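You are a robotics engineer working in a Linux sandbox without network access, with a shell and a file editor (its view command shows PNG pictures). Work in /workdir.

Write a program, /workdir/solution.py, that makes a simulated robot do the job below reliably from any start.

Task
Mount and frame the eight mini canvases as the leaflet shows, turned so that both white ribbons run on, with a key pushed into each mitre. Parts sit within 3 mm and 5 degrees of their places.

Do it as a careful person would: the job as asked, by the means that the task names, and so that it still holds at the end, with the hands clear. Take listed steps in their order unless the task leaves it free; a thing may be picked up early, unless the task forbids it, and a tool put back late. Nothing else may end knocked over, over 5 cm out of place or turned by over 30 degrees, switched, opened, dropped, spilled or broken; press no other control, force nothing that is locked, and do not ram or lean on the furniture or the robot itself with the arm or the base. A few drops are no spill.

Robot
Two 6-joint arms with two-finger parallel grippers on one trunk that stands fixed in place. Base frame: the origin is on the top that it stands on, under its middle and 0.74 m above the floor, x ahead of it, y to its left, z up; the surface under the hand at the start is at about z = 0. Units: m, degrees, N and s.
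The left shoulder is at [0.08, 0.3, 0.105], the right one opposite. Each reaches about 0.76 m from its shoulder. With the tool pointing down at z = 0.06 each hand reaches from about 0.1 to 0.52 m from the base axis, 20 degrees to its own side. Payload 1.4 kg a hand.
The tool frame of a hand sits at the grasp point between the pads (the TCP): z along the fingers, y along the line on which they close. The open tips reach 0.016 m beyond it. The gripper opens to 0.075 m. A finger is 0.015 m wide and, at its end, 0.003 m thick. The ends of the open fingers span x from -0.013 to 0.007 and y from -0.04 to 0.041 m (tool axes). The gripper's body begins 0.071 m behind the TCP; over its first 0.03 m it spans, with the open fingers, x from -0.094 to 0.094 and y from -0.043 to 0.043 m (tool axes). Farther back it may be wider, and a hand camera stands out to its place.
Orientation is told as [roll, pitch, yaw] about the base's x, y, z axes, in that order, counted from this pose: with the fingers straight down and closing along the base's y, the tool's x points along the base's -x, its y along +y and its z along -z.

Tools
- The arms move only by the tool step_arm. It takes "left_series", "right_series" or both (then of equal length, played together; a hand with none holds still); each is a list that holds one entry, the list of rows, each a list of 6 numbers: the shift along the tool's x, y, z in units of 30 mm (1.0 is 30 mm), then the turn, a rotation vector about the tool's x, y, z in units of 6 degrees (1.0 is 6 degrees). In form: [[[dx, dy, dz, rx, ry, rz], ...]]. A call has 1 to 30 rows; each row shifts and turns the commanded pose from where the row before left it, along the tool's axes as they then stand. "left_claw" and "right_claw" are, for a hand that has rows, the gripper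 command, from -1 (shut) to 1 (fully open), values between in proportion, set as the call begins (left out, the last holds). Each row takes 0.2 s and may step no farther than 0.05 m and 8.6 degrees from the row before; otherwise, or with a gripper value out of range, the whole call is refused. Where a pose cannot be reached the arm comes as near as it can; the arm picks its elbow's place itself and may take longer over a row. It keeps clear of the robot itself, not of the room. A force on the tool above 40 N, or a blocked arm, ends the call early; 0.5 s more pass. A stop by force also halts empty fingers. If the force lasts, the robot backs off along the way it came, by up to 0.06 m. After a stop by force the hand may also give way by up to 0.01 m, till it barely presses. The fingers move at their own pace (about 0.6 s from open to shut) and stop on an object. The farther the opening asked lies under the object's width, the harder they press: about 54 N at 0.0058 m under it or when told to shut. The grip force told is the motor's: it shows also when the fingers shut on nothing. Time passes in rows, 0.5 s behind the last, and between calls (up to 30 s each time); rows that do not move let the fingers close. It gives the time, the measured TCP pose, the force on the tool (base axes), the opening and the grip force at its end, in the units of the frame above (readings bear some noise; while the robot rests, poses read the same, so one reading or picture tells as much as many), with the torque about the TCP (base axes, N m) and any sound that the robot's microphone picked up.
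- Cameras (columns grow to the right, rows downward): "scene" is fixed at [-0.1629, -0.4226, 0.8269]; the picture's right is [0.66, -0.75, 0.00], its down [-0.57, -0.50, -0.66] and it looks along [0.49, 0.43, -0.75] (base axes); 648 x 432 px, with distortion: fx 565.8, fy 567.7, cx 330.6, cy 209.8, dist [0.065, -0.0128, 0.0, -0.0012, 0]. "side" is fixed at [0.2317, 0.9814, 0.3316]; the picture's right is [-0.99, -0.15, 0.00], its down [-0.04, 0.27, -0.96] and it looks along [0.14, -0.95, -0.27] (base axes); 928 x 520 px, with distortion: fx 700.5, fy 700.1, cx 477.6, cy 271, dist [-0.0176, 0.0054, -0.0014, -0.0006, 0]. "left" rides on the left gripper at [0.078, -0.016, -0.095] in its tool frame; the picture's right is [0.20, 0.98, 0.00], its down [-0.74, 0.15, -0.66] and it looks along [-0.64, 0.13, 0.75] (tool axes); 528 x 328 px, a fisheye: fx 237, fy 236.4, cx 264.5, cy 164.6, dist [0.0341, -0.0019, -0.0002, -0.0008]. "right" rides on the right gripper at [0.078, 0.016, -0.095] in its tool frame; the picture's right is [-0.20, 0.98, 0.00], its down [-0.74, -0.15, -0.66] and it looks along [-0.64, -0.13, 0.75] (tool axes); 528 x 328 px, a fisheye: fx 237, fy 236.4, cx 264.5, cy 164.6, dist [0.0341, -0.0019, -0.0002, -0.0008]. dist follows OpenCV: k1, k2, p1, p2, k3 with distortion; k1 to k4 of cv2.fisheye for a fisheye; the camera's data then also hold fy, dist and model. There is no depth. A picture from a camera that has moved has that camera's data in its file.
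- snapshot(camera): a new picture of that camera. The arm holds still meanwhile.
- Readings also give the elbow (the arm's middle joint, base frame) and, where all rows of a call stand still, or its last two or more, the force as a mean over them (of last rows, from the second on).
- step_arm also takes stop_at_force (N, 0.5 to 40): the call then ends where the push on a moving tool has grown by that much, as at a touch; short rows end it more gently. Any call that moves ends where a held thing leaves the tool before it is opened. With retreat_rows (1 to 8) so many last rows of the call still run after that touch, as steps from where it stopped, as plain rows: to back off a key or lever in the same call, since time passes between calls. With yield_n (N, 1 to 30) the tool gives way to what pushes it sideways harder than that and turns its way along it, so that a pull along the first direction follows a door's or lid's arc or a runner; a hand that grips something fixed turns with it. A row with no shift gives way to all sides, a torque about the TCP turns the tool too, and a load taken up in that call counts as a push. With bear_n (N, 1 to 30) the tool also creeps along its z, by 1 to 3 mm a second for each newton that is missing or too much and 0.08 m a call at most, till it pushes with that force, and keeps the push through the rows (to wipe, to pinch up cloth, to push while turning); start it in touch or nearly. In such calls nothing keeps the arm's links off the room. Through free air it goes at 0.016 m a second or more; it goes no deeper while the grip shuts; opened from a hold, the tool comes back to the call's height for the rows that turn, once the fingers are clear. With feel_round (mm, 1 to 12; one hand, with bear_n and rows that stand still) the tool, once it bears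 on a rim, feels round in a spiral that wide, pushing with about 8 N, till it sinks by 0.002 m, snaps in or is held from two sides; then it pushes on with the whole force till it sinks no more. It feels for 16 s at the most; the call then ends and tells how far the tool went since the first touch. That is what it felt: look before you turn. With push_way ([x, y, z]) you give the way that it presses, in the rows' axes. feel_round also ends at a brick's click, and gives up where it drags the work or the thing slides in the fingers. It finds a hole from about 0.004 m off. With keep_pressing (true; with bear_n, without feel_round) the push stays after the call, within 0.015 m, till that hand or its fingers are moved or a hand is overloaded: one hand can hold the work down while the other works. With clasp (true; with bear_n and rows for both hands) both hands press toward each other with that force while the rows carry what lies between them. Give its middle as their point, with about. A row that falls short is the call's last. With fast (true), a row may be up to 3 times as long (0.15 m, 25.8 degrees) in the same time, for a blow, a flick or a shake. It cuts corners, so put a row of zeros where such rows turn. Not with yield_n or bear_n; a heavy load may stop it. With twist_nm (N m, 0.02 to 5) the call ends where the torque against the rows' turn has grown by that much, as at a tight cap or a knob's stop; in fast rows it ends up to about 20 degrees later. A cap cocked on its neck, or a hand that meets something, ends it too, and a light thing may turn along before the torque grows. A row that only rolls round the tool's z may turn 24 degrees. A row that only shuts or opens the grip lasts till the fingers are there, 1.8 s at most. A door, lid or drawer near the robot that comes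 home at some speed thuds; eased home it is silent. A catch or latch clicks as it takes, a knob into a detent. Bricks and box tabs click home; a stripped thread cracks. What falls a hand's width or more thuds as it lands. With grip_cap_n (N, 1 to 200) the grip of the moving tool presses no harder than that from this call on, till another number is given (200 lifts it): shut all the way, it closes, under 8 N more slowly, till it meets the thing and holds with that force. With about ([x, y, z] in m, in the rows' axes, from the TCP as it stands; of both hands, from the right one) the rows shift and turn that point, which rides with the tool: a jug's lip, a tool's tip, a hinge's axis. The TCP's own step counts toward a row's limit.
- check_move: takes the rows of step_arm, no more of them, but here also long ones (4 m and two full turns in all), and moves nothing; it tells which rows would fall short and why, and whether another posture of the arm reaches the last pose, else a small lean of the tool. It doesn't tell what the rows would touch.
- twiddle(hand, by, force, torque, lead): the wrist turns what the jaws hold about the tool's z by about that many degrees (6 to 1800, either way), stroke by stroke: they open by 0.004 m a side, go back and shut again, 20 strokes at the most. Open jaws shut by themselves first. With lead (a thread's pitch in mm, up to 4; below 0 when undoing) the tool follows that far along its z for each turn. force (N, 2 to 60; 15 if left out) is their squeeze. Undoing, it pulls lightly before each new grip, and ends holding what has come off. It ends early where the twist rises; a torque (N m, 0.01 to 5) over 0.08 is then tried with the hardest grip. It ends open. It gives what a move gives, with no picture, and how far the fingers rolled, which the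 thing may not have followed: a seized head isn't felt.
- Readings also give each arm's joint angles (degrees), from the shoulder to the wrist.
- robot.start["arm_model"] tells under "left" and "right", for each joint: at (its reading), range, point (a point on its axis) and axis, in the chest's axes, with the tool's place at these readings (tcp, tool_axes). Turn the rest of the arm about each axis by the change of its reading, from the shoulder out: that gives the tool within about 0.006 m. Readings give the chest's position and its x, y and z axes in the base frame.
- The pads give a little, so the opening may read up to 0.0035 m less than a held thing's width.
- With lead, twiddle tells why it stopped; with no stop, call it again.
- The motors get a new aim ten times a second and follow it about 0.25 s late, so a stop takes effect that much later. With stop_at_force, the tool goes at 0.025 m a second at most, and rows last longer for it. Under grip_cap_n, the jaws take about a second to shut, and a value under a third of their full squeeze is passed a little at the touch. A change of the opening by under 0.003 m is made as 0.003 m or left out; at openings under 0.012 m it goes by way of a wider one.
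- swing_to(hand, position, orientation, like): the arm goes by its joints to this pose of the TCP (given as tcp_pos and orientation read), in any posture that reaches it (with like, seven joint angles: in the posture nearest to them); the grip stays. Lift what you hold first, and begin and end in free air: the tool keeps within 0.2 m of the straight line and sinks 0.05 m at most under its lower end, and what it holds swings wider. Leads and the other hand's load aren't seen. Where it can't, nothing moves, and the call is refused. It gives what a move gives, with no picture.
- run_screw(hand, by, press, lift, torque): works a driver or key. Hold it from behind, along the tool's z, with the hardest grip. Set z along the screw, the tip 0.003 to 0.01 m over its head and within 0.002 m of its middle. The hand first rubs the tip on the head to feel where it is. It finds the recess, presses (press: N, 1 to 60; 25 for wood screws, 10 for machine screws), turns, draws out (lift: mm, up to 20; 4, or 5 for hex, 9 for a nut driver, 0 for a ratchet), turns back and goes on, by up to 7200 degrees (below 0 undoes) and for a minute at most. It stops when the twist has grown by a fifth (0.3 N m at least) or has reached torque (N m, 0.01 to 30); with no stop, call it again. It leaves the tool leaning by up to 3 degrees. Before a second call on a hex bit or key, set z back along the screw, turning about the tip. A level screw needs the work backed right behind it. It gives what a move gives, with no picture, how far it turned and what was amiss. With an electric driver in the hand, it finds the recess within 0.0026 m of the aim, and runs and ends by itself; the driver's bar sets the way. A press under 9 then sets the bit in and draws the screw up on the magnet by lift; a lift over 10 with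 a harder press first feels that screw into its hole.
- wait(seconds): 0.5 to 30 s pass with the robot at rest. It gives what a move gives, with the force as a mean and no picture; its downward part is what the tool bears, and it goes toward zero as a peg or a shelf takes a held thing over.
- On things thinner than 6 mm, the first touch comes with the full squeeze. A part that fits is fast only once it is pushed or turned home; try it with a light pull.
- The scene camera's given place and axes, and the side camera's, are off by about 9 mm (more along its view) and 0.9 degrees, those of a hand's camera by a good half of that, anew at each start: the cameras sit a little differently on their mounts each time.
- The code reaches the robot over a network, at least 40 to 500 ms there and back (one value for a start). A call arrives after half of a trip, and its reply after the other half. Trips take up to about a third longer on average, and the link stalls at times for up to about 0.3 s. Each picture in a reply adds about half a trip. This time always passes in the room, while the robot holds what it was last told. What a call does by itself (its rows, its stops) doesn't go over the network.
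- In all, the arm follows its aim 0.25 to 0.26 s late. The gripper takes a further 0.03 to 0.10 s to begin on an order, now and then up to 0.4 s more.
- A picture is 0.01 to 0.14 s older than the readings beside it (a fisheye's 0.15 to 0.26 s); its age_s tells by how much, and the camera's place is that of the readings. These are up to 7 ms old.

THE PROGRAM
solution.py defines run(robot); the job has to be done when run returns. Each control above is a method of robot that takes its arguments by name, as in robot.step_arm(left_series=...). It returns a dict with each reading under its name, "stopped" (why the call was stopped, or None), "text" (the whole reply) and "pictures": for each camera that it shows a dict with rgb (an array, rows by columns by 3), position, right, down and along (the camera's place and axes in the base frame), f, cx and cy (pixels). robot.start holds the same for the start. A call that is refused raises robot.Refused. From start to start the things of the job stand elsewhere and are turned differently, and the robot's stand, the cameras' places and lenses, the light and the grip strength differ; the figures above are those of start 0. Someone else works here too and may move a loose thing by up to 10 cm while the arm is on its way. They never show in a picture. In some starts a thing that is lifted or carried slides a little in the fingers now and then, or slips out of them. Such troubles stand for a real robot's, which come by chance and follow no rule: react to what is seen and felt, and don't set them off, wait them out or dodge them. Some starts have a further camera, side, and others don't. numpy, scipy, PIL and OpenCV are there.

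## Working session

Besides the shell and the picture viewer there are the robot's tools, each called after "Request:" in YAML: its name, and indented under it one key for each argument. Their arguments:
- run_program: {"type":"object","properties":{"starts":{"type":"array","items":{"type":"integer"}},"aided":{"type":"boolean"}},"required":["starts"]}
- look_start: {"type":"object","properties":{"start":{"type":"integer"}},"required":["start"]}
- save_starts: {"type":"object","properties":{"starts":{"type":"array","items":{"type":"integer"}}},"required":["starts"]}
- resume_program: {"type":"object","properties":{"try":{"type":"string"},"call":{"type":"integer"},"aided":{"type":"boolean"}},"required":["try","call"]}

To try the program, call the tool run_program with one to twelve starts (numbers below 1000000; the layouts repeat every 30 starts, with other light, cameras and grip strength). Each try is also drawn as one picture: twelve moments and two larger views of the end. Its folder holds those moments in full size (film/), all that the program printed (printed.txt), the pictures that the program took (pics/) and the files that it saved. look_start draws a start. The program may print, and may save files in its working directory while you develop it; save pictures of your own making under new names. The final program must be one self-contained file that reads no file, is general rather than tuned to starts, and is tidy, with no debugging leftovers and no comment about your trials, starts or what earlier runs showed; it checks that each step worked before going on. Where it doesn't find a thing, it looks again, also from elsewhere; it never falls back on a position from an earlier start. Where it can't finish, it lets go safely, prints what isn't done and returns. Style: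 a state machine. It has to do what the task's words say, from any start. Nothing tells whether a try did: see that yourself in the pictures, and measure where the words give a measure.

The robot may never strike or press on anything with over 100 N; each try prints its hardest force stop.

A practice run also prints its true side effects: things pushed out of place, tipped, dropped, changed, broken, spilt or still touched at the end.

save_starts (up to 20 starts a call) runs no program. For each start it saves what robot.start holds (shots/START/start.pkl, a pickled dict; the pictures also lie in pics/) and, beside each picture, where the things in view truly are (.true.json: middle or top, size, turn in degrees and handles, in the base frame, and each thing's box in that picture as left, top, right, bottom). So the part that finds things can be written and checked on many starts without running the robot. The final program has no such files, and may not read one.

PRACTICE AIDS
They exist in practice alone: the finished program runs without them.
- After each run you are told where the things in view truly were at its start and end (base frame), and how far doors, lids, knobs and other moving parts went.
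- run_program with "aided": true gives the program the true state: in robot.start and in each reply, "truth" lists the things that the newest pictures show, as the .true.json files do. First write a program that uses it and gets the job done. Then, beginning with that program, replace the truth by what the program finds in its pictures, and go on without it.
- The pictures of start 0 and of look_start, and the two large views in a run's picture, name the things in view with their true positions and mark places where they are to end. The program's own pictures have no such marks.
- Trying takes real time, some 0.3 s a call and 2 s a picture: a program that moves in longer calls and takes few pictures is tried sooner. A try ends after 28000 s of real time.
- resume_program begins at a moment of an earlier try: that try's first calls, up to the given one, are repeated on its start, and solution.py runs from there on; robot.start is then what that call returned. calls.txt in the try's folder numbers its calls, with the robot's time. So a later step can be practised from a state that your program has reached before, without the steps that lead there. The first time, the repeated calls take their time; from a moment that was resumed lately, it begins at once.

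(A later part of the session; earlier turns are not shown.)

```bash
cd /workdir && ls -la src dev && wc -l src/* && cat dev/build.py dev/hooks.py
```

```text
dev:
total 186192
drwxr-xr-x 2 agent agent      4096 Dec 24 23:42 .
drwxr-xr-x 9 agent agent      4096 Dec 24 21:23 ..
-rw-r--r-- 1 agent agent       737 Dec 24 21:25 b1.py
-rw-r--r-- 1 agent agent      3167 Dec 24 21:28 b2.py
-rw-r--r-- 1 agent agent      1410 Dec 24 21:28 b3.py
-rw-r--r-- 1 agent agent       689 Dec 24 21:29 b4.py
-rw-r--r-- 1 agent agent      2730 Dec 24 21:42 ba.py
-rw-r--r-- 1 agent agent      2251 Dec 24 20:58 base0.py
-rw-r--r-- 1 agent agent      2379 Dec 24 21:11 base1.py
-rw-r--r-- 1 agent agent      1560 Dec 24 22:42 bf.py
-rw-r--r-- 1 agent agent      1362 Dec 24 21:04 boards.pkl
-rw-r--r-- 1 agent agent       976 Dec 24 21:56 build.py
-rw-r--r-- 1 agent agent      5022 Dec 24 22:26 bundle.py
-rw-r--r-- 1 agent agent       713 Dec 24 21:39 c1.py
-rw-r--r-- 1 agent agent     20964 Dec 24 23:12 cal.pkl
-rw-r--r-- 1 agent agent      1301 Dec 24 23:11 cal.py
-rw-r--r-- 1 agent agent       726 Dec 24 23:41 calls.py
-rw-r--r-- 1 agent agent   3381845 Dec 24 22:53 col.pkl
-rw-r--r-- 1 agent agent      1169 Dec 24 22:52 col.py
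-rw-r--r-- 1 agent agent       763 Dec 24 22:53 col2.py
-rw-r--r-- 1 agent agent      1501 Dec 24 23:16 det.py
-rw-r--r-- 1 agent agent       512 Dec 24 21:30 e1.py
-rw-r--r-- 1 agent agent      2646 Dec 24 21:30 e2.py
-rw-r--r-- 1 agent agent      1521 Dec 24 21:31 e3.py
-rw-r--r-- 1 agent agent       908 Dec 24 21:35 e4.py
-rw-r--r-- 1 agent agent       722 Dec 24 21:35 e5.py
-rw-r--r-- 1 agent agent      3467 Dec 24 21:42 e6.py
-rw-r--r-- 1 agent agent       469 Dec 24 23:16 ed.py
-rw-r--r-- 1 agent agent      2178 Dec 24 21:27 f1.py
-rw-r--r-- 1 agent agent       682 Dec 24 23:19 fake.py
-rw-r--r-- 1 agent agent      1404 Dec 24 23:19 feas.py
-rw-r--r-- 1 agent agent     40052 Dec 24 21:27 finger.pkl
-rw-r--r-- 1 agent agent      1635 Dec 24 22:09 harness.py
-rw-r--r-- 1 agent agent      2320 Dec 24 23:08 hooks.py
-rw-r--r-- 1 agent agent      3426 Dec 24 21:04 kin0.py
-rw-r--r-- 1 agent agent     61904 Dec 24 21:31 lag.npy
-rw-r--r-- 1 agent agent       954 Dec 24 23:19 layouts.py
-rw-r--r-- 1 agent agent      1532 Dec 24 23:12 leaf.py
-rw-r--r-- 1 agent agent      1834 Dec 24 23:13 leaf2.py
-rw-r--r-- 1 agent agent       895 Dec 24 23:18 leaf3.py
-rw-r--r-- 1 agent agent       395 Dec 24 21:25 m.py
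-rw-r--r-- 1 agent agent       718 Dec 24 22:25 nud.py
-rw-r--r-- 1 agent agent      1015 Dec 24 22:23 over.py
-rw-r--r-- 1 agent agent      1820 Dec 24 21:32 p1.py
-rw-r--r-- 1 agent agent      3545 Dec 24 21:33 p2.py
-rw-r--r-- 1 agent agent      1295 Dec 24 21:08 plot.py
-rw-r--r-- 1 agent agent    282175 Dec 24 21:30 poses.pkl
-rw-r--r-- 1 agent agent       520 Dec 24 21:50 q1.py
-rw-r--r-- 1 agent agent       778 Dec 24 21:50 q2.py
-rw-r--r-- 1 agent agent      1031 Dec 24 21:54 q3.py
-rw-r--r-- 1 agent agent       637 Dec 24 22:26 q4.py
-rw-r--r-- 1 agent agent      1104 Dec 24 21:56 replay.py
-rw-r--r-- 1 agent agent       996 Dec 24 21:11 rough.py
-rw-r--r-- 1 agent agent      1787 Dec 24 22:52 scenes.py
-rw-r--r-- 1 agent agent       412 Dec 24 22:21 shots.py
-rw-r--r-- 1 agent agent      1671 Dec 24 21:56 sim.py
-rw-r--r-- 1 agent agent       882 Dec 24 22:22 states.py
-rw-r--r-- 1 agent agent       942 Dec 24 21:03 t1.py
-rw-r--r-- 1 agent agent      1475 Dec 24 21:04 t2.py
-rw-r--r-- 1 agent agent       551 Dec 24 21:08 t3.py
-rw-r--r-- 1 agent agent       635 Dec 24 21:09 t4.py
-rw-r--r-- 1 agent agent      1446 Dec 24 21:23 t5.py
-rw-r--r-- 1 agent agent 186584639 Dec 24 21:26 views.pkl
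-rw-r--r-- 1 agent agent      1377 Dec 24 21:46 vis.py
-rw-r--r-- 1 agent agent      1493 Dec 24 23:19 why.py
-rw-r--r-- 1 agent agent      2172 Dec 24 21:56 x1.py
-rw-r--r-- 1 agent agent       963 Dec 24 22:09 x2.py
-rw-r--r-- 1 agent agent      1443 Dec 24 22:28 x3.py
-rw-r--r-- 1 agent agent      1150 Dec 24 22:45 x4.py
-rw-r--r-- 1 agent agent      1281 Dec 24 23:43 x5.py
-rw-r--r-- 1 agent agent      4780 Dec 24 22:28 xcommon.py

src:
total 136
drwxr-xr-x 2 agent agent  4096 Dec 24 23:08 .
drwxr-xr-x 9 agent agent  4096 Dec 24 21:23 ..
-rw-r--r-- 1 agent agent  2836 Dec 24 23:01 a_geometry.py
-rw-r--r-- 1 agent agent  3544 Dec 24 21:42 b_kinematics.py
-rw-r--r-- 1 agent agent 18743 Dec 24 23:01 c_vision.py
-rw-r--r-- 1 agent agent  7310 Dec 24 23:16 d_shapes.py
-rw-r--r-- 1 agent agent  9960 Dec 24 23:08 e_arm.py
-rw-r--r-- 1 agent agent  3249 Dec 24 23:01 f_belief.py
-rw-r--r-- 1 agent agent  5675 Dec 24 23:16 g_scene.py
-rw-r--r-- 1 agent agent 14827 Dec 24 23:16 h_planner.py
-rw-r--r-- 1 agent agent  4900 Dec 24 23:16 i_hands.py
-rw-r--r-- 1 agent agent 11698 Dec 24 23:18 j_views.py
-rw-r--r-- 1 agent agent 10927 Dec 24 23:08 k_finder.py
-rw-r--r-- 1 agent agent 18319 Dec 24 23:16 l_job.py
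   110 src/a_geometry.py
    76 src/b_kinematics.py
   365 src/c_vision.py
   138 src/d_shapes.py
   192 src/e_arm.py
    75 src/f_belief.py
   121 src/g_scene.py
   272 src/h_planner.py
   109 src/i_hands.py
   203 src/j_views.py
   182 src/k_finder.py
   422 src/l_job.py
  2265 total
"""build.py [experiment.py] : solution.py = src + harness (+ experiment); build.py final : src only"""
import sys,glob,pickle,json
sys.path.insert(0,'/workdir/dev')
src=''.join(open(f).read().rstrip('\n')+'\n\n\n' for f in sorted(glob.glob('/workdir/src/*.py'))).rstrip('\n')+'\n'
if sys.argv[1:]!=['final']:
    if len(sys.argv)>1:
        from layouts import layout,BY
        tab={}
        for s in range(30):
            st=pickle.load(open(f'/workdir/shots/{s}/start.pkl','rb'))
            tab[tuple(st['pictures']['scene']['position'])]=(s,BY[s],[(t['name'].replace(' mini','').replace(' frame','').replace('bow-tie ',''),*t['centre'][:2],t['yaw']) for t in layout(s)])
        src+='\nTABLE='+repr(tab)+'\n'+open('/workdir/dev/xcommon.py').read()+open(sys.argv[1]).read()
    else: src+='\n_main=run\n'+open('/workdir/dev/hooks.py').read()
    src+=open('/workdir/dev/harness.py').read()
open('/workdir/solution.py','w').write(src); compile(src,'solution.py','exec')
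import time as _t0
def _wrap(cls,name,after):
    old=getattr(cls,name)
    def f(self,*a,**k):
        t=_t0.process_time()
        try: r=old(self,*a,**k)
        except Interrupted as e:
            LOG('!!',name,type(e).__name__,str(e)[:150]); raise
        after(self,r,_t0.process_time()-t,*a,**k); return r
    f.__name__=name; setattr(cls,name,f)
def _P(T): return 'none' if T is None else '(%.3f %.3f %.3f y%.0f t%.0f)'%(*T[:3,3],np.arctan2(T[1,0],T[0,0])/DEG,tilt_of(T)/DEG)
def _state(name):
    def after(j,r,dt):
        nx=getattr(r,'__name__',None); x=''
        if name in('choose','bring') and j.carry and j.carry.arm and nx in('approach','aim','set_down','bring'):
            c=j.carry; x='%s %s %s cost %.2f pitch %.0f %s %s sb%d'%(j.part.name,_P(j.part.place()),c.arm.name,c.cost,np.degrees(np.arccos(np.clip(-c.grip[2,2],-1,1))),'STAGE' if c.seat is None else 'seat',_P(c.goal),j.part.setbacks)
        if name in('approach','descend') and j.part.pose is not None: x=MMD(to_vector(inv(j.grip_pose())@j.arm.tool()))
        if name=='grip': x=j.arm.opening
        if name in('aim','press','release') and j.part.pose is not None: x='%s m%d n%d %s'%(MMD(j.seat_error()),j.misses,_N[0],j.arm.force); _N[0]=0
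        if name=='search' and nx=='search': x='missing '+','.join(p.name[:4] for p in j.scene.parts if p.pose is None)
        if name=='find_board': x=_P(j.scene.board.pose)
        if name=='inspect': x=' '.join('%s%.1f/%.1f'%(p.name[:2],np.linalg.norm(e[:3])*1e3,np.linalg.norm(e[3:])/DEG) for p in j.scene.parts if p.seat is not None for e in [to_vector(inv(j.scene.board.pose@p.seat)@p.pose)])
        if not(name=='search' and nx=='choose'): LOG(name,'->',nx,x,'(%.0fs)'%dt if dt>8 else '')
    _wrap(Job,name,after)
_N=[0]
for _n in 'wake find_board calibrate search choose approach descend grip lift bring set_down aim press release inspect recover'.split(): _state(_n)
_wrap(Arm,'nudge',lambda *a:_N.__setitem__(0,_N[0]+1))
_wrap(Scene,'recheck',lambda s,r,dt,arm,pic,p,l: r and LOG('   MOVED',p.name,'held' if p.holder else _P(p.pose),MMD(to_vector(p.pose)) if p.holder else ''))
_wrap(Job,'lose',lambda s,r,dt,p,fallen=False: LOG('   LOST',p.name,fallen))
_wrap(Finder,'find',lambda s,r,dt,fallen=False: r and LOG('   found',s.part.name,_P(s.part.pose),'fallen' if fallen else ''))
```

```bash
cd /workdir && cat src/a_geometry.py src/b_kinematics.py
```

```text
import collections
import contextlib
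import functools
import itertools

import cv2
import numpy as np
from scipy.linalg import block_diag
from scipy.spatial import ConvexHull
from scipy.spatial.transform import Rotation

MM = 1e-3
DEG = np.pi / 180


# --------------------------------------------------------------------------------------
# Rigid motions (4 x 4 matrices)
# --------------------------------------------------------------------------------------

def pose(position=(0, 0, 0), rotation=None):
    T = np.eye(4)
    T[:3, 3] = position
    if rotation is not None:
        T[:3, :3] = rotation
    return T


def turn(axis, angle):
    """A turn about the x (0), y (1) or z (2) axis; an array of angles gives an array of turns."""
    T = np.zeros(np.shape(angle) + (4, 4))
    i, j = (axis + 1) % 3, (axis + 2) % 3
    T[..., axis, axis] = T[..., 3, 3] = 1
    T[..., i, i] = T[..., j, j] = np.cos(angle)
    T[..., j, i] = np.sin(angle)
    T[..., i, j] = -T[..., j, i]
    return T


def shift(x=0.0, y=0.0, z=0.0):
    return pose((x, y, z))


def flat(x, y, yaw, z=0.0):
    """A level pose."""
    return shift(x, y, z) @ turn(2, yaw)


def inv(T):
    return pose(-T[:3, :3].T @ T[:3, 3], T[:3, :3].T)


def apply(T, points):
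    """Moves points by a pose, or by each of an array of poses."""
    return np.asarray(points) @ T[..., :3, :3].swapaxes(-1, -2) + (T[:, None, :3, 3] if T.ndim > 2 else T[:3, 3])


def from_vector(v):
    """A pose from a shift and a rotation vector."""
    return pose(v[:3], cv2.Rodrigues(np.array(v[3:6], float))[0])


def from_vectors(shifts, turns):
    """Poses from arrays of shifts and of rotation vectors."""
    T = np.tile(np.eye(4), (len(shifts), 1, 1))
    T[:, :3, 3], T[:, :3, :3] = shifts, Rotation.from_rotvec(turns).as_matrix()
    return T


def to_vector(T):
    return np.r_[T[:3, 3], Rotation.from_matrix(T[:3, :3]).as_rotvec()]


def yaw_of(T):
    return np.arctan2(T[1, 0] - T[0, 1], T[0, 0] + T[1, 1])


def tilt_of(T):
    return np.arccos(np.clip(T[2, 2], -1, 1))


def wrap(angle, period=2 * np.pi):
    return (angle + period / 2) % period - period / 2


def unit(v):
    return v / (np.linalg.norm(v, axis=-1, keepdims=True) + 1e-12)


def cross_matrix(v):
    return np.array([[0, -v[2], v[1]], [v[2], 0, -v[0]], [-v[1], v[0], 0]])


def carry_over(T):
    """Takes a small motion, told in the frame T, to the frame that T is given in."""
    A = np.zeros((6, 6))
    A[:3, :3] = A[3:, 3:] = T[:3, :3]
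    A[:3, 3:] = cross_matrix(T[:3, 3]) @ T[:3, :3]
    return A


def spread(shifts_mm, turns_deg):
    """The covariance of a small motion with these standard deviations."""
    return np.diag(np.r_[np.broadcast_to(shifts_mm, 3) * MM, np.broadcast_to(turns_deg, 3) * DEG] ** 2)


def orthonormal(M):
    U, _, Vt = np.linalg.svd(M)
    return U @ Vt


# --------------------------------------------------------------------------------------
# The arms' kinematics. `side` is +1 for the left arm and -1 for the right one
# --------------------------------------------------------------------------------------

DOWN = turn(1, np.pi)  # the tool's axes at roll = pitch = yaw = 0
UPPER_ARM, FOREARM, FOREARM_DROP, WRIST = 0.264, 0.245, 0.06, 0.074
WRIST_TO_TOOL = np.array([0.044, 0.0, 0.1663])
JOINT_AXES = (2, 1, 1, 1, 0, 2)
JOINT_STEPS = ((0, 0, 0), (0.02, 0, 0), (0, 0, UPPER_ARM), (-FOREARM_DROP, 0, FOREARM), (0, 0, WRIST), (0, 0, 0))
JOINT_LOW = np.array([-148, -88, 2, -88, 2, -118]) * DEG
JOINT_HIGH = np.array([173, 118, 175, 88, 178, 118]) * DEG


def shoulder(side):
    return np.array([0.06, 0.3 * side, 0.105])


def joint_signs(side):
    return np.array([-side, 1, 1, 1, -side, -side])


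def links(q, side):
    """The frames of the six joints and of the tool, for joint angles of shape (..., 6)."""
    angles = (q - (0, 0, 0, 0, np.pi / 2, 0)) * joint_signs(side)
    T, frames = pose(shoulder(side)), []
    for j in range(6):
        T = T @ pose(JOINT_STEPS[j]) @ turn(JOINT_AXES[j], angles[..., j])
        frames.append(T)
    return frames + [T @ pose(WRIST_TO_TOOL)]


def forward(q, side):
    return links(q, side)[-1]


def backward(T, side):
    """Joint angles for tool poses of shape (..., 4, 4); NaN where the arm is too short."""
    R = T[..., :3, :3]
    wrist = T[..., :3, 3] - R @ WRIST_TO_TOOL - shoulder(side)
    heading = np.arctan2(wrist[..., 1], wrist[..., 0])
    M = turn(2, -heading)[..., :3, :3] @ R
    lean = -np.arcsin(np.clip(M[..., 1, 2], -1, 1))
    pitch = np.arctan2(M[..., 0, 2], M[..., 2, 2]) % (2 * np.pi)
    rest = (turn(0, -lean) @ turn(1, -pitch))[..., :3, :3] @ M
    roll = np.arctan2(rest[..., 1, 0], rest[..., 0, 0])
    out = np.hypot(wrist[..., 0], wrist[..., 1]) - JOINT_STEPS[1][0] - WRIST * np.sin(pitch)
    up = wrist[..., 2] - WRIST * np.cos(pitch)
    lower = np.hypot(FOREARM, FOREARM_DROP)
    cosine = (out ** 2 + up ** 2 - UPPER_ARM ** 2 - lower ** 2) / (2 * UPPER_ARM * lower)
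    bend = np.arccos(np.where(abs(cosine) < 1, cosine, np.nan))
    lift = np.arctan2(out, up) - np.arctan2(lower * np.sin(bend), UPPER_ARM + lower * np.cos(bend))
    elbow = bend + np.arctan2(FOREARM_DROP, FOREARM)
    return np.stack([-side * heading, lift, elbow, pitch - lift - elbow, np.pi / 2 - side * lean, -side * roll], -1)


def jacobian(q, side, point=None):
    """How a point of the hand (the TCP if none is given) shifts and turns with each joint."""
    frames = links(q, side)
    point = frames[-1][:3, 3] if point is None else point
    axes = np.array([f[:3, a] for f, a in zip(frames, JOINT_AXES)]) * joint_signs(side)[:, None]
    return np.hstack([np.cross(axes, point - np.array([f[:3, 3] for f in frames[:6]])), axes]).T


def weight_torques(q, side):
    """Roughly what the arm's own weight puts on each joint (N m)."""
    frames = links(q, side)
    masses = ((1, (0, 0, 0.13), 1.2), (2, (-0.05, 0, 0.12), 1.0), (4, (0, 0, 0), 0.85), (6, (-0.035, 0, -0.09), 0.8))
    torques = np.zeros(np.shape(q))
    for link, centre, mass in masses:
        centre = frames[link][..., :3, :3] @ np.array(centre) + frames[link][..., :3, 3]
        for j in range(1, min(link, 5) + 1):
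            lever, axis = centre - frames[j][..., :3, 3], frames[j][..., :3, JOINT_AXES[j]]
            torques[..., j] += 9.81 * mass * (lever[..., 0] * axis[..., 1] - lever[..., 1] * axis[..., 0])
    return torques * joint_signs(side)
```

```bash
cd /workdir && cat src/e_arm.py src/h_planner.py
```

```text
# --------------------------------------------------------------------------------------
# An arm: where its tool truly is, and how to drive its soft, sticky joints
# --------------------------------------------------------------------------------------

BACKLASH = np.array([0.17, 0.07, 0.04, 0.07, 0.14, 0.08]) * DEG
FLEX = np.array([0, 0.06, 0, 0.35, 0.8, 0]) * DEG  # beyond the encoders, per N m
DRIFT = spread(0.45, 0.11)  # what the calibration leaves over; it changes with the posture
NUDGE_YIELD = np.array([0.8, 1.0, 1.0, 0.8, 0.65, 0.9])  # how much of a push beyond the friction is followed
READING_NOISE = spread(0.08, 0.06)
ROW_SHIFT, ROW_TURN = 0.048, 8.3 * DEG


class Interrupted(Exception):
    """A move was stopped or refused."""


class NoWay(Interrupted):
    """No clear way to a place was found; nothing has moved."""


class Arm:
    """`q` are the joints as read, `command` those that the motors were last told.

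    The true tool pose follows from the readings by the calibration `state`: joint offsets,
    then small motions of the arm's foot, of the tool, and a drift that fades as the arm moves.
    """

    def __init__(self, robot, name, belief):
        self.robot, self.name, self.belief = robot, name, belief
        self.side = 1 if name == "left" else -1
        self.state = np.zeros(24)
        self.state[[8, 10, 12, 14, 16]] = -1.8 * MM, -1.0 * DEG, -1.1 * MM, -1.3 * MM, -0.2 * DEG
        self.slack = np.zeros(6)
        self.trailing, self.breakaway = np.ones((2, 6)), np.ones((2, 6))
        self.read(robot.start)
        self.command = self.q
        self.load, self.load_width = None, 0.0
        self.nominal_mount = inv(forward(self.q, self.side)) @ Picture(robot.start["pictures"][name]).pose
        self.mount = self.nominal_mount
        prior = block_diag(np.diag((np.array([0.5, 0.4, 0.4, 3, 1.6, 2.6]) * DEG) ** 2),
                           spread((5, 5, 2.5), (0.2, 0.35, 0.01)), spread(0.4, 0.15), DRIFT)
        tie = np.eye(24)
        tie[6:9, :6] = -jacobian(self.q, self.side)[:3]
        belief.add(self, tie @ prior @ tie.T)

    def read(self, reply):
        rotation = Rotation.from_euler("xyz", reply[self.name + "_orientation"], degrees=True).as_matrix()
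        told = np.delete(reply[self.name + "_joint angles"], 2) * DEG
        T = forward(told, self.side)
        gap = np.r_[reply[self.name + "_tcp_pos"] - T[:3, 3], to_vector(pose(rotation=rotation) @ DOWN @ inv(T))[3:]]
        rates = jacobian(told, self.side)
        self.q = told + rates.T @ np.linalg.solve(rates @ rates.T + READING_NOISE / (0.04 * DEG) ** 2, gap)
        self.opening = reply[self.name + "_grip_width"]
        self.force = np.array(reply[self.name + "_ft_force"])

    def finger_gap(self):
        return self.load_width if self.load else max(self.opening, 0)

    def has_dropped(self):
        return self.load is not None and self.opening < self.load_width - 0.005

    # Calibration

    def correct(self, change):
        self.state += change

    def foot(self):
        return pose(shoulder(self.side)) @ from_vector(self.state[6:12]) @ pose(-shoulder(self.side))

    def bend(self, q):
        return self.state[:6] + self.slack + FLEX * weight_torques(q, self.side)

    def tool(self, q=None):
        """The true tool pose at these readings (the present ones if none are given)."""
        q = self.q if q is None else q
        return self.foot() @ forward(q + self.bend(q), self.side) @ from_vector(self.state[12:18] + self.state[18:])

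    def joints(self, T):
        """The readings at which the tool is truly at T (..., 4, 4)."""
        q = backward(inv(self.foot()) @ T @ inv(from_vector(self.state[12:18] + self.state[18:])), self.side)
        return q - self.bend(q - self.state[:6])

    def camera(self, q=None):
        return self.tool(q) @ self.mount

    def sensitivity(self):
        """How the tool moves, in its own axes, with each number of the calibration."""
        T = self.tool()
        to_tool = block_diag(T[:3, :3].T, T[:3, :3].T)
        return np.hstack([to_tool @ jacobian(self.q + self.state[:6], self.side),
                          carry_over(inv(T) @ pose(shoulder(self.side))), np.eye(6), np.eye(6)])

    # Driving

    def friction(self, q):
        """How far each joint trails its command."""
        band = np.tile(np.array([0.42, 0.35, 1.15, 1.3, 1.05, 0.88]) * DEG, np.shape(q)[:-1] + (1,))
        band[..., 1] += 0.14 * DEG * abs(weight_torques(q, self.side)[..., 1])
        return band

    def send(self, commands, opening=None):
        """Plays joint commands, one a row; steps that are too long take several rows."""
        rows, before = [], self.q
        for start, end in itertools.pairwise([self.command, *commands]):
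            step = to_vector(inv(forward(start, self.side)) @ forward(end, self.side))
            n = int(max(np.linalg.norm(step[:3]) / ROW_SHIFT, np.linalg.norm(step[3:]) / ROW_TURN)) + 1
            for a, b in itertools.pairwise(np.linspace(start, end, n + 1)):
                step = to_vector(inv(forward(a, self.side)) @ forward(b, self.side))
                rows.append(np.r_[step[:3] / 0.03, step[3:] / (6 * DEG)].tolist())
        options = {} if opening is None else {self.name + "_claw": float(min(2 * opening / FULL_OPENING - 1, 1))}
        for first in range(0, len(rows), 30):
            try:
                reply = self.robot.step_arm(**{self.name + "_series": [rows[first:first + 30]]}, **options)
            except self.robot.Refused as refusal:
                self.resume()
                raise Interrupted(str(refusal)) from refusal
            self.read(reply)
            if reply["stopped"] or self.has_dropped():
                self.moved(before)
                self.resume()
                raise Interrupted(reply["stopped"] or "the part has left the fingers")
        self.command = commands[-1]
        self.moved(before)

    def moved(self, before):
        travel, drift = self.q - before, slice(self.block.stop - 6, self.block.stop)
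        slack, self.slack = self.slack, np.clip(self.slack - travel, -BACKLASH, BACKLASH)
        kept = 0.97 * np.exp(-np.linalg.norm(travel) / (40 * DEG))
        self.state[18:] *= kept
        self.belief.fade(drift, kept, DRIFT)
        play = self.sensitivity()[:, :6] * np.minimum(0.4 * abs(travel) + 0.2 * abs(self.slack - slack), 0.4 * BACKLASH)
        self.belief.covariance[drift, drift] += play @ play.T

    def follow(self, waypoints, pace=1.0, opening=None, free=True):
        """Goes through joint waypoints, each joint's command leading by its friction, and eases to a stop."""
        path = np.array([self.q, *waypoints])
        if np.isnan(path).any():
            raise NoWay
        tools = forward(path, self.side)
        shifts = np.linalg.norm(np.diff(tools[:, :3, 3], axis=0), axis=1) / 0.036
        turns = abs(np.diff(path, axis=0) / (np.array([6, 5, 6, 6, 6, 7.4]) * DEG)).max(1)
        rows = np.r_[0, np.cumsum(np.maximum(shifts, turns) / pace + 1e-6)]
        times = np.linspace(0, 1, int(np.ceil(rows[-1] * 1.15)) + 2)[1:]
        ramp = min(0.5, 2.0 / len(times))
        progress = np.where(times < 1 - ramp, times, 1 - ramp / 2 - (1 - times) ** 2 / (2 * ramp)) / (1 - ramp / 2)
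        path = np.stack([np.interp(progress * rows[-1], rows, joint) for joint in path.T], 1)
        lead, slack, leads = np.zeros(6), self.slack, []
        for step in np.diff(np.vstack([self.q, path]), axis=0):
            lead = np.clip(lead + step / (0.2 * DEG), -1, 1)
            slack = np.clip(slack - step, -BACKLASH, BACKLASH)
            leads.append(lead)
        band = self.friction(path)
        commands = path + leads * band * np.where(np.array(leads) > 0, *self.trailing)
        commands = np.clip(commands, JOINT_LOW + 0.3 * DEG, JOINT_HIGH - 0.3 * DEG)
        self.send([*commands, commands[-1]], opening)
        self.slack = slack
        if free:
            for way, sign in enumerate((1, -1)):
                trailed = np.clip(sign * (self.command - self.q) / band[-1], 0.3, 1.8)
                self.trailing[way] += 0.25 * (lead * sign == 1) * (trailed - self.trailing[way])

    def nudge(self, change):
        """Moves joints by a fraction of their friction, with a short push; it learns how hard that has to be."""
        before, band, signs = self.q, self.friction(self.q), np.sign(change)
        push = signs * (band * np.where(change > 0, *self.breakaway) + abs(change) / NUDGE_YIELD)
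        self.send([before, before + push, before + push, before])
        missing = signs * (change - (self.q - before)) / NUDGE_YIELD / band
        for way, sign in enumerate((1, -1)):
            self.breakaway[way] += (signs == sign) * np.clip(0.5 * missing, -0.08, 0.12)
        self.breakaway = np.clip(self.breakaway, 0.6, 1.7)

    def line(self, T, start=None):
        """Joint waypoints along the straight way to the true tool pose T."""
        start = self.tool() if start is None else start
        step = to_vector(inv(start) @ T)
        n = int(np.linalg.norm(step[:3]) / 0.008 + np.linalg.norm(step[3:]) / (5 * DEG)) + 1
        return self.joints(np.array([start @ from_vector(step * (i + 1) / n) for i in range(n)]))

    def glide(self, T, pace=0.5, opening=None, free=True):
        self.follow(self.line(T), pace, opening, free)

    def set_fingers(self, opening):
        """Moves the fingers while the joints rest without strain."""
        self.send([self.q] * 3, opening)

    def resume(self):
        """Sets the motors' command, which is not told and which rows only add to, to where the arm is."""
        T, self.command = forward(self.q, self.side), self.q
        angles = Rotation.from_matrix((T @ DOWN)[:3, :3]).as_euler("xyz", degrees=True)
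        with contextlib.suppress(self.robot.Refused):
            self.read(self.robot.swing_to(hand=self.name, position=T[:3, 3].tolist(), orientation=angles.tolist()))
            self.moved(self.command)
# --------------------------------------------------------------------------------------
# Planning: clearances, ways through the air, grips
# --------------------------------------------------------------------------------------

PARKED = np.array([0, -30, 100, 70, 90, 0]) * DEG
PINCH = np.array([-0.001, 0, 0.011])  # the middle of the pads' ends, in the tool's axes
TIP_HEIGHT = {"canvas": 0.005, "long bar": 0.007, "short bar": 0.007, "key": 0.0105}
PICK_GAP, NARROW_GAP, RELEASE_GAP = 0.016, 0.008, 0.006  # how much wider than the part the fingers stand
PICK_HOVER, PLACE_HOVER = 0.05, 0.04
AIR_GAP, TIGHT_GAP = 0.012, 0.0012

ARM_BALLS = {  # link: balls (x, y, z, radius) with some room to spare
    1: np.array([(0, 0, z, 0.05) for z in (0.06, 0.12, 0.18, 0.264)]),
    2: np.array([(-0.06, 0, z, 0.045) for z in (0.04, 0.11, 0.18, 0.245)]),
    3: np.array([(0, 0, 0.04, 0.045), (-0.05, 0, 0.074, 0.042), (-0.09, 0, 0.074, 0.042)]),
}


@functools.cache
def hand_balls(opening, side):
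    balls = [(x, y, -0.085, 0.036) for x in (-0.07, -0.043, -0.016) for y in (-0.035, 0.035)]
    balls += [(-0.044, 0, -0.13, 0.045), (-0.044, 0, -0.166, 0.045),
              (0.08, -0.016 * side, -0.097, 0.029), (0.035, -0.008 * side, -0.11, 0.022)]
    for z in (0.0148, 0.011, 0.006, -0.002, -0.011, -0.025, -0.043):
        front, back, inner, outer = (np.interp(-z, -FINGER[:, 0], FINGER[:, i]) for i in range(1, 5))
        radius = (outer - inner) / 2
        balls += [(x, sign * (opening / 2 + inner + radius), z, radius)
                  for x in np.linspace(front - radius, back + radius, 3) for sign in (1, -1)]
    return np.array(balls)


def load_balls(part, in_hand):
    """Points round a part that is held at this pose in the tool's axes."""
    x, y, height = part.size
    points = list(itertools.product(np.linspace(-x, x, 2 + int(x / 0.012)), (-y, y), (0, height)))
    return np.c_[apply(in_hand, points), np.zeros(len(points))]


def arm_balls(arm, q, hand):
    """The balls (postures, n, 4) of an arm whose hand is covered by the balls `hand`; these come last."""
    frames, placed = links(q + arm.bend(q), arm.side), []
    for link, balls in [*ARM_BALLS.items(), (6, hand)]:
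        T = arm.foot() @ frames[link]
        centres = balls[:, :3] @ T[:, :3, :3].transpose(0, 2, 1) + T[:, None, :3, 3]
        placed.append(np.concatenate([centres, np.broadcast_to(balls[:, 3:], (len(q), len(balls), 1))], -1))
    return np.concatenate(placed, 1)


def ball_gaps(a, b):
    return (np.linalg.norm(a[:, :, None, :3] - b[:, None, :, :3], axis=-1) - a[:, :, None, 3] - b[:, None, :, 3]
            ).min((1, 2))


def standing(x, y, half_x, half_y, height):
    return shift(x, y, height / 2), (half_x, half_y, height / 2)


def bench_boxes(scene):
    """What stands round the board: the walls, the leaflet and the neighbouring kit's leaflet.

    While the board's place is unknown, all beyond the space between the arms counts as taken.
    """
    if scene.board.pose is None:
        return [standing(0.99, 0, 0.5, 2, 0.12), standing(1.05, 0, 0.5, 2, 2),
                standing(0, -0.91, 2, 0.5, 2), standing(0, 0.91, 2, 0.5, 2)]
    boxes = [standing(0.925, 0, 0.5, 2, 2), standing(0, -1.11, 2, 0.5, 2)]
    for low, high in (scene.leaflet_places[[0, -1]] + (-LEAFLET_HALF, LEAFLET_HALF), (0.41, 1.0)):
        y, half = (low + high) / 2, (high - low) / 2 + 0.003
        boxes += [(LEAFLET_PLANE @ shift(0.018, y, LEAFLET_LENGTH / 2), (0.02, half, LEAFLET_LENGTH / 2)),
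                  standing(0.37, y, 0.06, half, 0.12), standing(0.33, y, 0.1, half, 0.005)]
    return [(scene.board.pose @ T, half) for T, half in boxes]


def board_boxes(board):
    boxes = [standing(0, 0, *JIG_HALF, BOARD_TOP)]
    boxes += [standing(x, y, 0.017, 0.017, BLOCK_TOP) for x, y in BLOCKS]
    boxes += [standing(x, y, 0.004, 0.004, DOWEL_TOP) for x, y in DOWELS]
    return [(board @ T, half) for T, half in boxes]


class Room:
    """What an arm has to keep clear of. With `parked`, the other arm is taken to be out of the way."""

    def __init__(self, scene, arm, without=(), parked=False):
        self.arm, other = arm, scene.other(arm)
        self.posts = [standing(0, 0, 0.03, 0.03, 1), standing(*shoulder(other.side)[:2], 0.045, 0.045, 0.15)]
        self.tall = self.posts + bench_boxes(scene)
        self.low = [standing(0, 0, 0.05, 0.05, 0.06)]
        self.low += [standing(*shoulder(side)[:2], 0.038, 0.1, 0.004) for side in (1, -1)]
        self.low += [part.box() for part in scene.parts if part.pose is not None and not part.holder
                     and part not in without]
        if scene.board.pose is not None:
            self.low += board_boxes(scene.board.pose)
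        self.foot = [standing(*shoulder(arm.side)[:2], 0.04, 0.04, 0.14)]
        body = hand_balls(FULL_OPENING, other.side)
        self.other = arm_balls(other, (PARKED if parked else other.q)[None], np.vstack([body[:10], body[10::7]]))

    def gaps(self, q, opening, load=None):
        """The least clearance at each of the postures q. The table, whose height is sure, may come nearer."""
        hand = hand_balls(round(opening, 3), self.arm.side)
        hand = hand if load is None else np.vstack([hand, load])
        balls = arm_balls(self.arm, q, hand)
        centres, radii = balls[..., :3].reshape(-1, 3), balls[..., 3].ravel()
        gaps = np.minimum(box_distance(centres, self.tall) - radii, 6 * (centres[:, 2] - radii - 0.002))
        low = centres[:, 2] - radii < 0.08
        if low.any():
            gaps[low] = np.minimum(gaps[low], box_distance(centres[low], self.low) - radii[low])
        gaps = gaps.reshape(len(q), -1).min(1)
        own = balls[:, -len(hand):]
        foot = box_distance(own[..., :3].reshape(-1, 3), self.foot).reshape(len(q), -1) - own[..., 3]
        return np.minimum.reduce([gaps, foot.min(1), ball_gaps(own, balls[:, :3]) + 0.012,
                                  ball_gaps(balls, self.other) - 0.01])

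    def is_free(self, path, opening, load):
        """Whether a way through joint waypoints is clear and keeps above the things on the table."""
        steps = [np.linspace(a, b, int(abs((b - a) * (1, 1, 1, 0.6, 0.5, 0.4)).max() / (2.5 * DEG)) + 2)
                 for a, b in itertools.pairwise(path)]
        q = np.vstack(steps)
        hand = hand_balls(round(opening, 3), self.arm.side)
        balls = arm_balls(self.arm, q, hand if load is None else np.vstack([hand, load]))
        heights = (balls[..., 2] - balls[..., 3]).min(1)
        if heights.min() < min(0.045, heights[0], heights[-1]) - 0.002:
            return False
        least = min(AIR_GAP, self.gaps(q[[0, -1]], opening, load).min() - 0.001)
        return all(self.gaps(q[first::3], opening, load).min() >= least for first in range(min(3, len(q))))

    def way(self, start, goal, opening, load=None):
        """Joint waypoints from start to goal, or None."""
        def raised(q, angle):
            return q - np.array([0, 1, 0, -0.6, 0, 0]) * angle * DEG

        def length(path):
            return np.linalg.norm(np.diff(path, axis=0) * (1, 1, 0.8, 0.5, 0.5, 0.4), axis=1).sum()

        chance, middle = np.random.default_rng(0), (start + goal) / 2
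        paths = [[], *([raised(middle, a)] for a in (5, 12)), *([raised(start, a), raised(goal, a)] for a in (6, 14))]
        for _ in range(150):
            ends = [q + chance.random() * (PARKED - q) * (0, 1, 1, 1, 1, 0) for q in (start, goal)]
            ends = np.array(ends) + chance.normal(size=(2, 6)) * np.array([12, 6, 8, 8, 5, 20]) * DEG
            paths.append(list(ends) if chance.random() < 0.6 else [ends.mean(0)])
        paths = [np.array([start, *np.clip(np.reshape(vias, (-1, 6)), JOINT_LOW + 3 * DEG, JOINT_HIGH - 3 * DEG), goal])
                 for vias in paths]
        return next((path[1:] for path in sorted(paths, key=length) if self.is_free(path, opening, load)), None)


def strain(q):
    """How awkward postures are: infinite beyond the arm's limits, small in the middle of them."""
    margin = np.minimum(q - JOINT_LOW, JOINT_HIGH - q).min(-1)
    bend = q[..., 2] - np.arctan2(FOREARM_DROP, FOREARM)
    cost = (np.maximum(0, 1 - margin / (12 * DEG)) ** 2 + 3 * np.maximum(0, 1 - bend / (55 * DEG)) ** 2
            + 0.5 * ((q[..., 4] - np.pi / 2) / (45 * DEG)) ** 2 + 0.1 * (q[..., 1] / (60 * DEG)) ** 2)
    return np.where((margin > 2.5 * DEG) & (bend > 10 * DEG), cost, np.inf)


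@functools.cache
def grips(kind, tip_height):
    """Tool poses in a part's axes, and what speaks against each. Skew ones only serve to fetch a part."""
    yaws = {"canvas": [a + b for a in (0, 90, 180, 270) for b in (0, -22, 22)],
            "key": range(0, 360, 15)}.get(kind, (0, 180))
    offsets = {"canvas": {0: 0, 0.016: 1.0}, "key": {0: 0},
               "long bar": {0.025: 0, 0.045: 0.3, 0: 0.5, 0.065: 0.8, -0.025: 1.0, -0.05: 1.5, 0.105: 4, -0.09: 4},
               "short bar": {0: 0, 0.02: 0.3, -0.02: 0.2, 0.045: 2}}[kind]
    tips = np.array([(FINGER[0, i], 0, FINGER_TIP) for i in (1, 2)])
    poses, costs = [], []
    for yaw, pitch, offset in itertools.product(yaws, (0, -10, -20, -32, 10, 20, 28, 36, 44), offsets):
        tilted = DOWN @ turn(1, -pitch * DEG)
        x, z = apply(tilted, PINCH)[0], apply(tilted, tips)[:, 2].min()
        if yaw % 90 == 0 or not offset:
            poses.append(turn(2, yaw * DEG) @ shift(-x - offset, 0, tip_height - z) @ tilted)
            costs.append(offsets[offset] + (pitch / 30) ** 2 + (yaw % 90 > 0))
    return np.array(poses), np.array(costs)


def grip_width(part, grip):
    return abs(grip[..., :3, 1]) @ (np.array(part.size) * (2, 2, 1))


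def is_square(part, grip):
    """Whether the pads lie on the faces by which the part is put on."""
    faces = {"canvas": [0, 1], "key": [0]}.get(part.kind, [1])
    return abs(grip[..., faces, 1]).max(-1) > np.cos(5 * DEG)


def pick_poses(tool):
    """From the hover down to the grip, along the fingers."""
    return tool[..., None, :, :] @ np.array([shift(z=-PICK_HOVER * share) for share in (1, 0.3, 0)])


def place_poses(tool):
    """From the hover straight down to the place."""
    return np.array([shift(z=PLACE_HOVER * share) for share in (1, 0.3, 0)]) @ tool[..., None, :, :]


def is_toppled(T):
    return tilt_of(T) > 50 * DEG


# An arm takes a part with a grip (a tool pose in the part's axes) and puts it at a goal. That is
# one of the part's seats or, with `seat` None, a free spot on the table.
Carry = collections.namedtuple("Carry", "cost arm grip goal seat")


class Planner:
    """Finds the easiest way to bring a part to one of the seats."""

    def __init__(self, scene, part, seats):
        self.part, self.seats = part, seats
        self.rooms = {arm: Room(scene, arm, [part], parked=True) for arm in scene.arms}
        self.goals = np.array([scene.board.pose @ seat @ shift(z=0.004 * (part.kind == "key")) for seat in seats])
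        self.grips, costs = grips(part.kind, TIP_HEIGHT[part.kind])
        self.grip_costs = costs + 0.3 * part.setbacks * np.random.default_rng(part.setbacks).random(len(costs))

    def costs(self, arm, poses, grips, taking, thorough=True):
        """How hard it is to take or put the part at each pose with each grip; `thorough` minds what is in the way."""
        q = arm.joints((pick_poses if taking else place_poses)(poses[:, None] @ grips))
        costs = strain(q).max(-1) * (0.5 if taking else 1)
        openings = grip_width(self.part, grips).round(3) + (NARROW_GAP if taking else RELEASE_GAP)
        for opening in np.unique(openings) if thorough else ():
            able = np.isfinite(costs) & (openings == opening)
            if able.any():
                gaps = self.rooms[arm].gaps(q[able].reshape(-1, 6), opening).reshape(able.sum(), -1).min(1)
                costs[able] += np.where(gaps > TIGHT_GAP, taking * np.maximum(0, 1 - gaps / 0.007), np.inf)
        return costs

    def holds(self):
        """The ways to have the part in a hand: an arm, its grips, and their costs."""
        part, poses, costs = self.part, self.grips, self.grip_costs
        if part.holder:
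            return [(part.holder, inv(part.pose)[None], np.zeros(1))]
        if is_toppled(part.pose):
            middle = apply(part.pose, (0, 0, part.size[2] / 2))
            poses, costs = grips(part.kind, 0.004)
            poses = inv(part.pose) @ flat(*middle[:2], np.arctan2(*part.pose[1::-1, 0]), middle[2] - part.size[1]) @ poses
        return [(arm, poses, costs + self.costs(arm, part.pose[None], poses, True)[0]) for arm in self.rooms]

    def best(self, holds, goals):
        """The easiest carry to one of the goals, with that goal's index in place of a seat."""
        carries = [Carry(np.inf, None, None, None, 0)]
        for arm, poses, costs in holds:
            able = np.isfinite(costs)
            if able.any():
                totals = costs[able] + self.costs(arm, goals, poses[able], False)
                goal, grip = np.unravel_index(totals.argmin(), totals.shape)
                carries.append(Carry(totals[goal, grip], arm, poses[able][grip], goals[goal], goal))
        return min(carries, key=lambda carry: carry.cost)

    def direct(self):
        holds = [(arm, poses, np.where(is_square(self.part, poses), costs, np.inf)) for arm, poses, costs in self.holds()]
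        carry = self.best(holds, self.goals)
        return carry._replace(seat=self.seats[carry.seat])

    def by_way_of(self, spots, clutter):
        """The easiest carry to one of the spots, counting what it takes to go on from there."""
        holds = [(arm, poses[np.isfinite(costs)], costs[np.isfinite(costs)]) for arm, poses, costs in self.holds()]
        square = is_square(self.part, self.grips)
        seating = {arm: self.grip_costs[square] + self.costs(arm, self.goals, self.grips[square], False).min(0)
                   for arm in self.rooms}

        def total(index, thorough):
            there = np.min([(costs + self.costs(arm, spots[index], poses, False, thorough)).min(1, initial=np.inf)
                            for arm, poses, costs in holds], 0)
            level = np.array([flat(*T[:2, 3], np.arctan2(*T[1::-1, 0])) for T in spots[index]])
            onward = np.min([(seating[arm] + self.costs(arm, level, self.grips[square], True, thorough)).min(1)
                             for arm in self.rooms], 0)
            unfinished = 8 + 10 * np.linalg.norm(level[:, :2, 3] - (0.25, 0), axis=1)
            return 0.8 + 0.4 * there + np.minimum(onward, unfinished) + clutter[index]

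        bounds, cost, best = total(slice(None), False), np.inf, 0
        for i in np.argsort(bounds)[:30]:
            if bounds[i] < cost:
                cost, best = min((cost, best), (total([i], True)[0], i))
        return self.best(holds, spots[[best]])._replace(cost=cost, seat=None)
```

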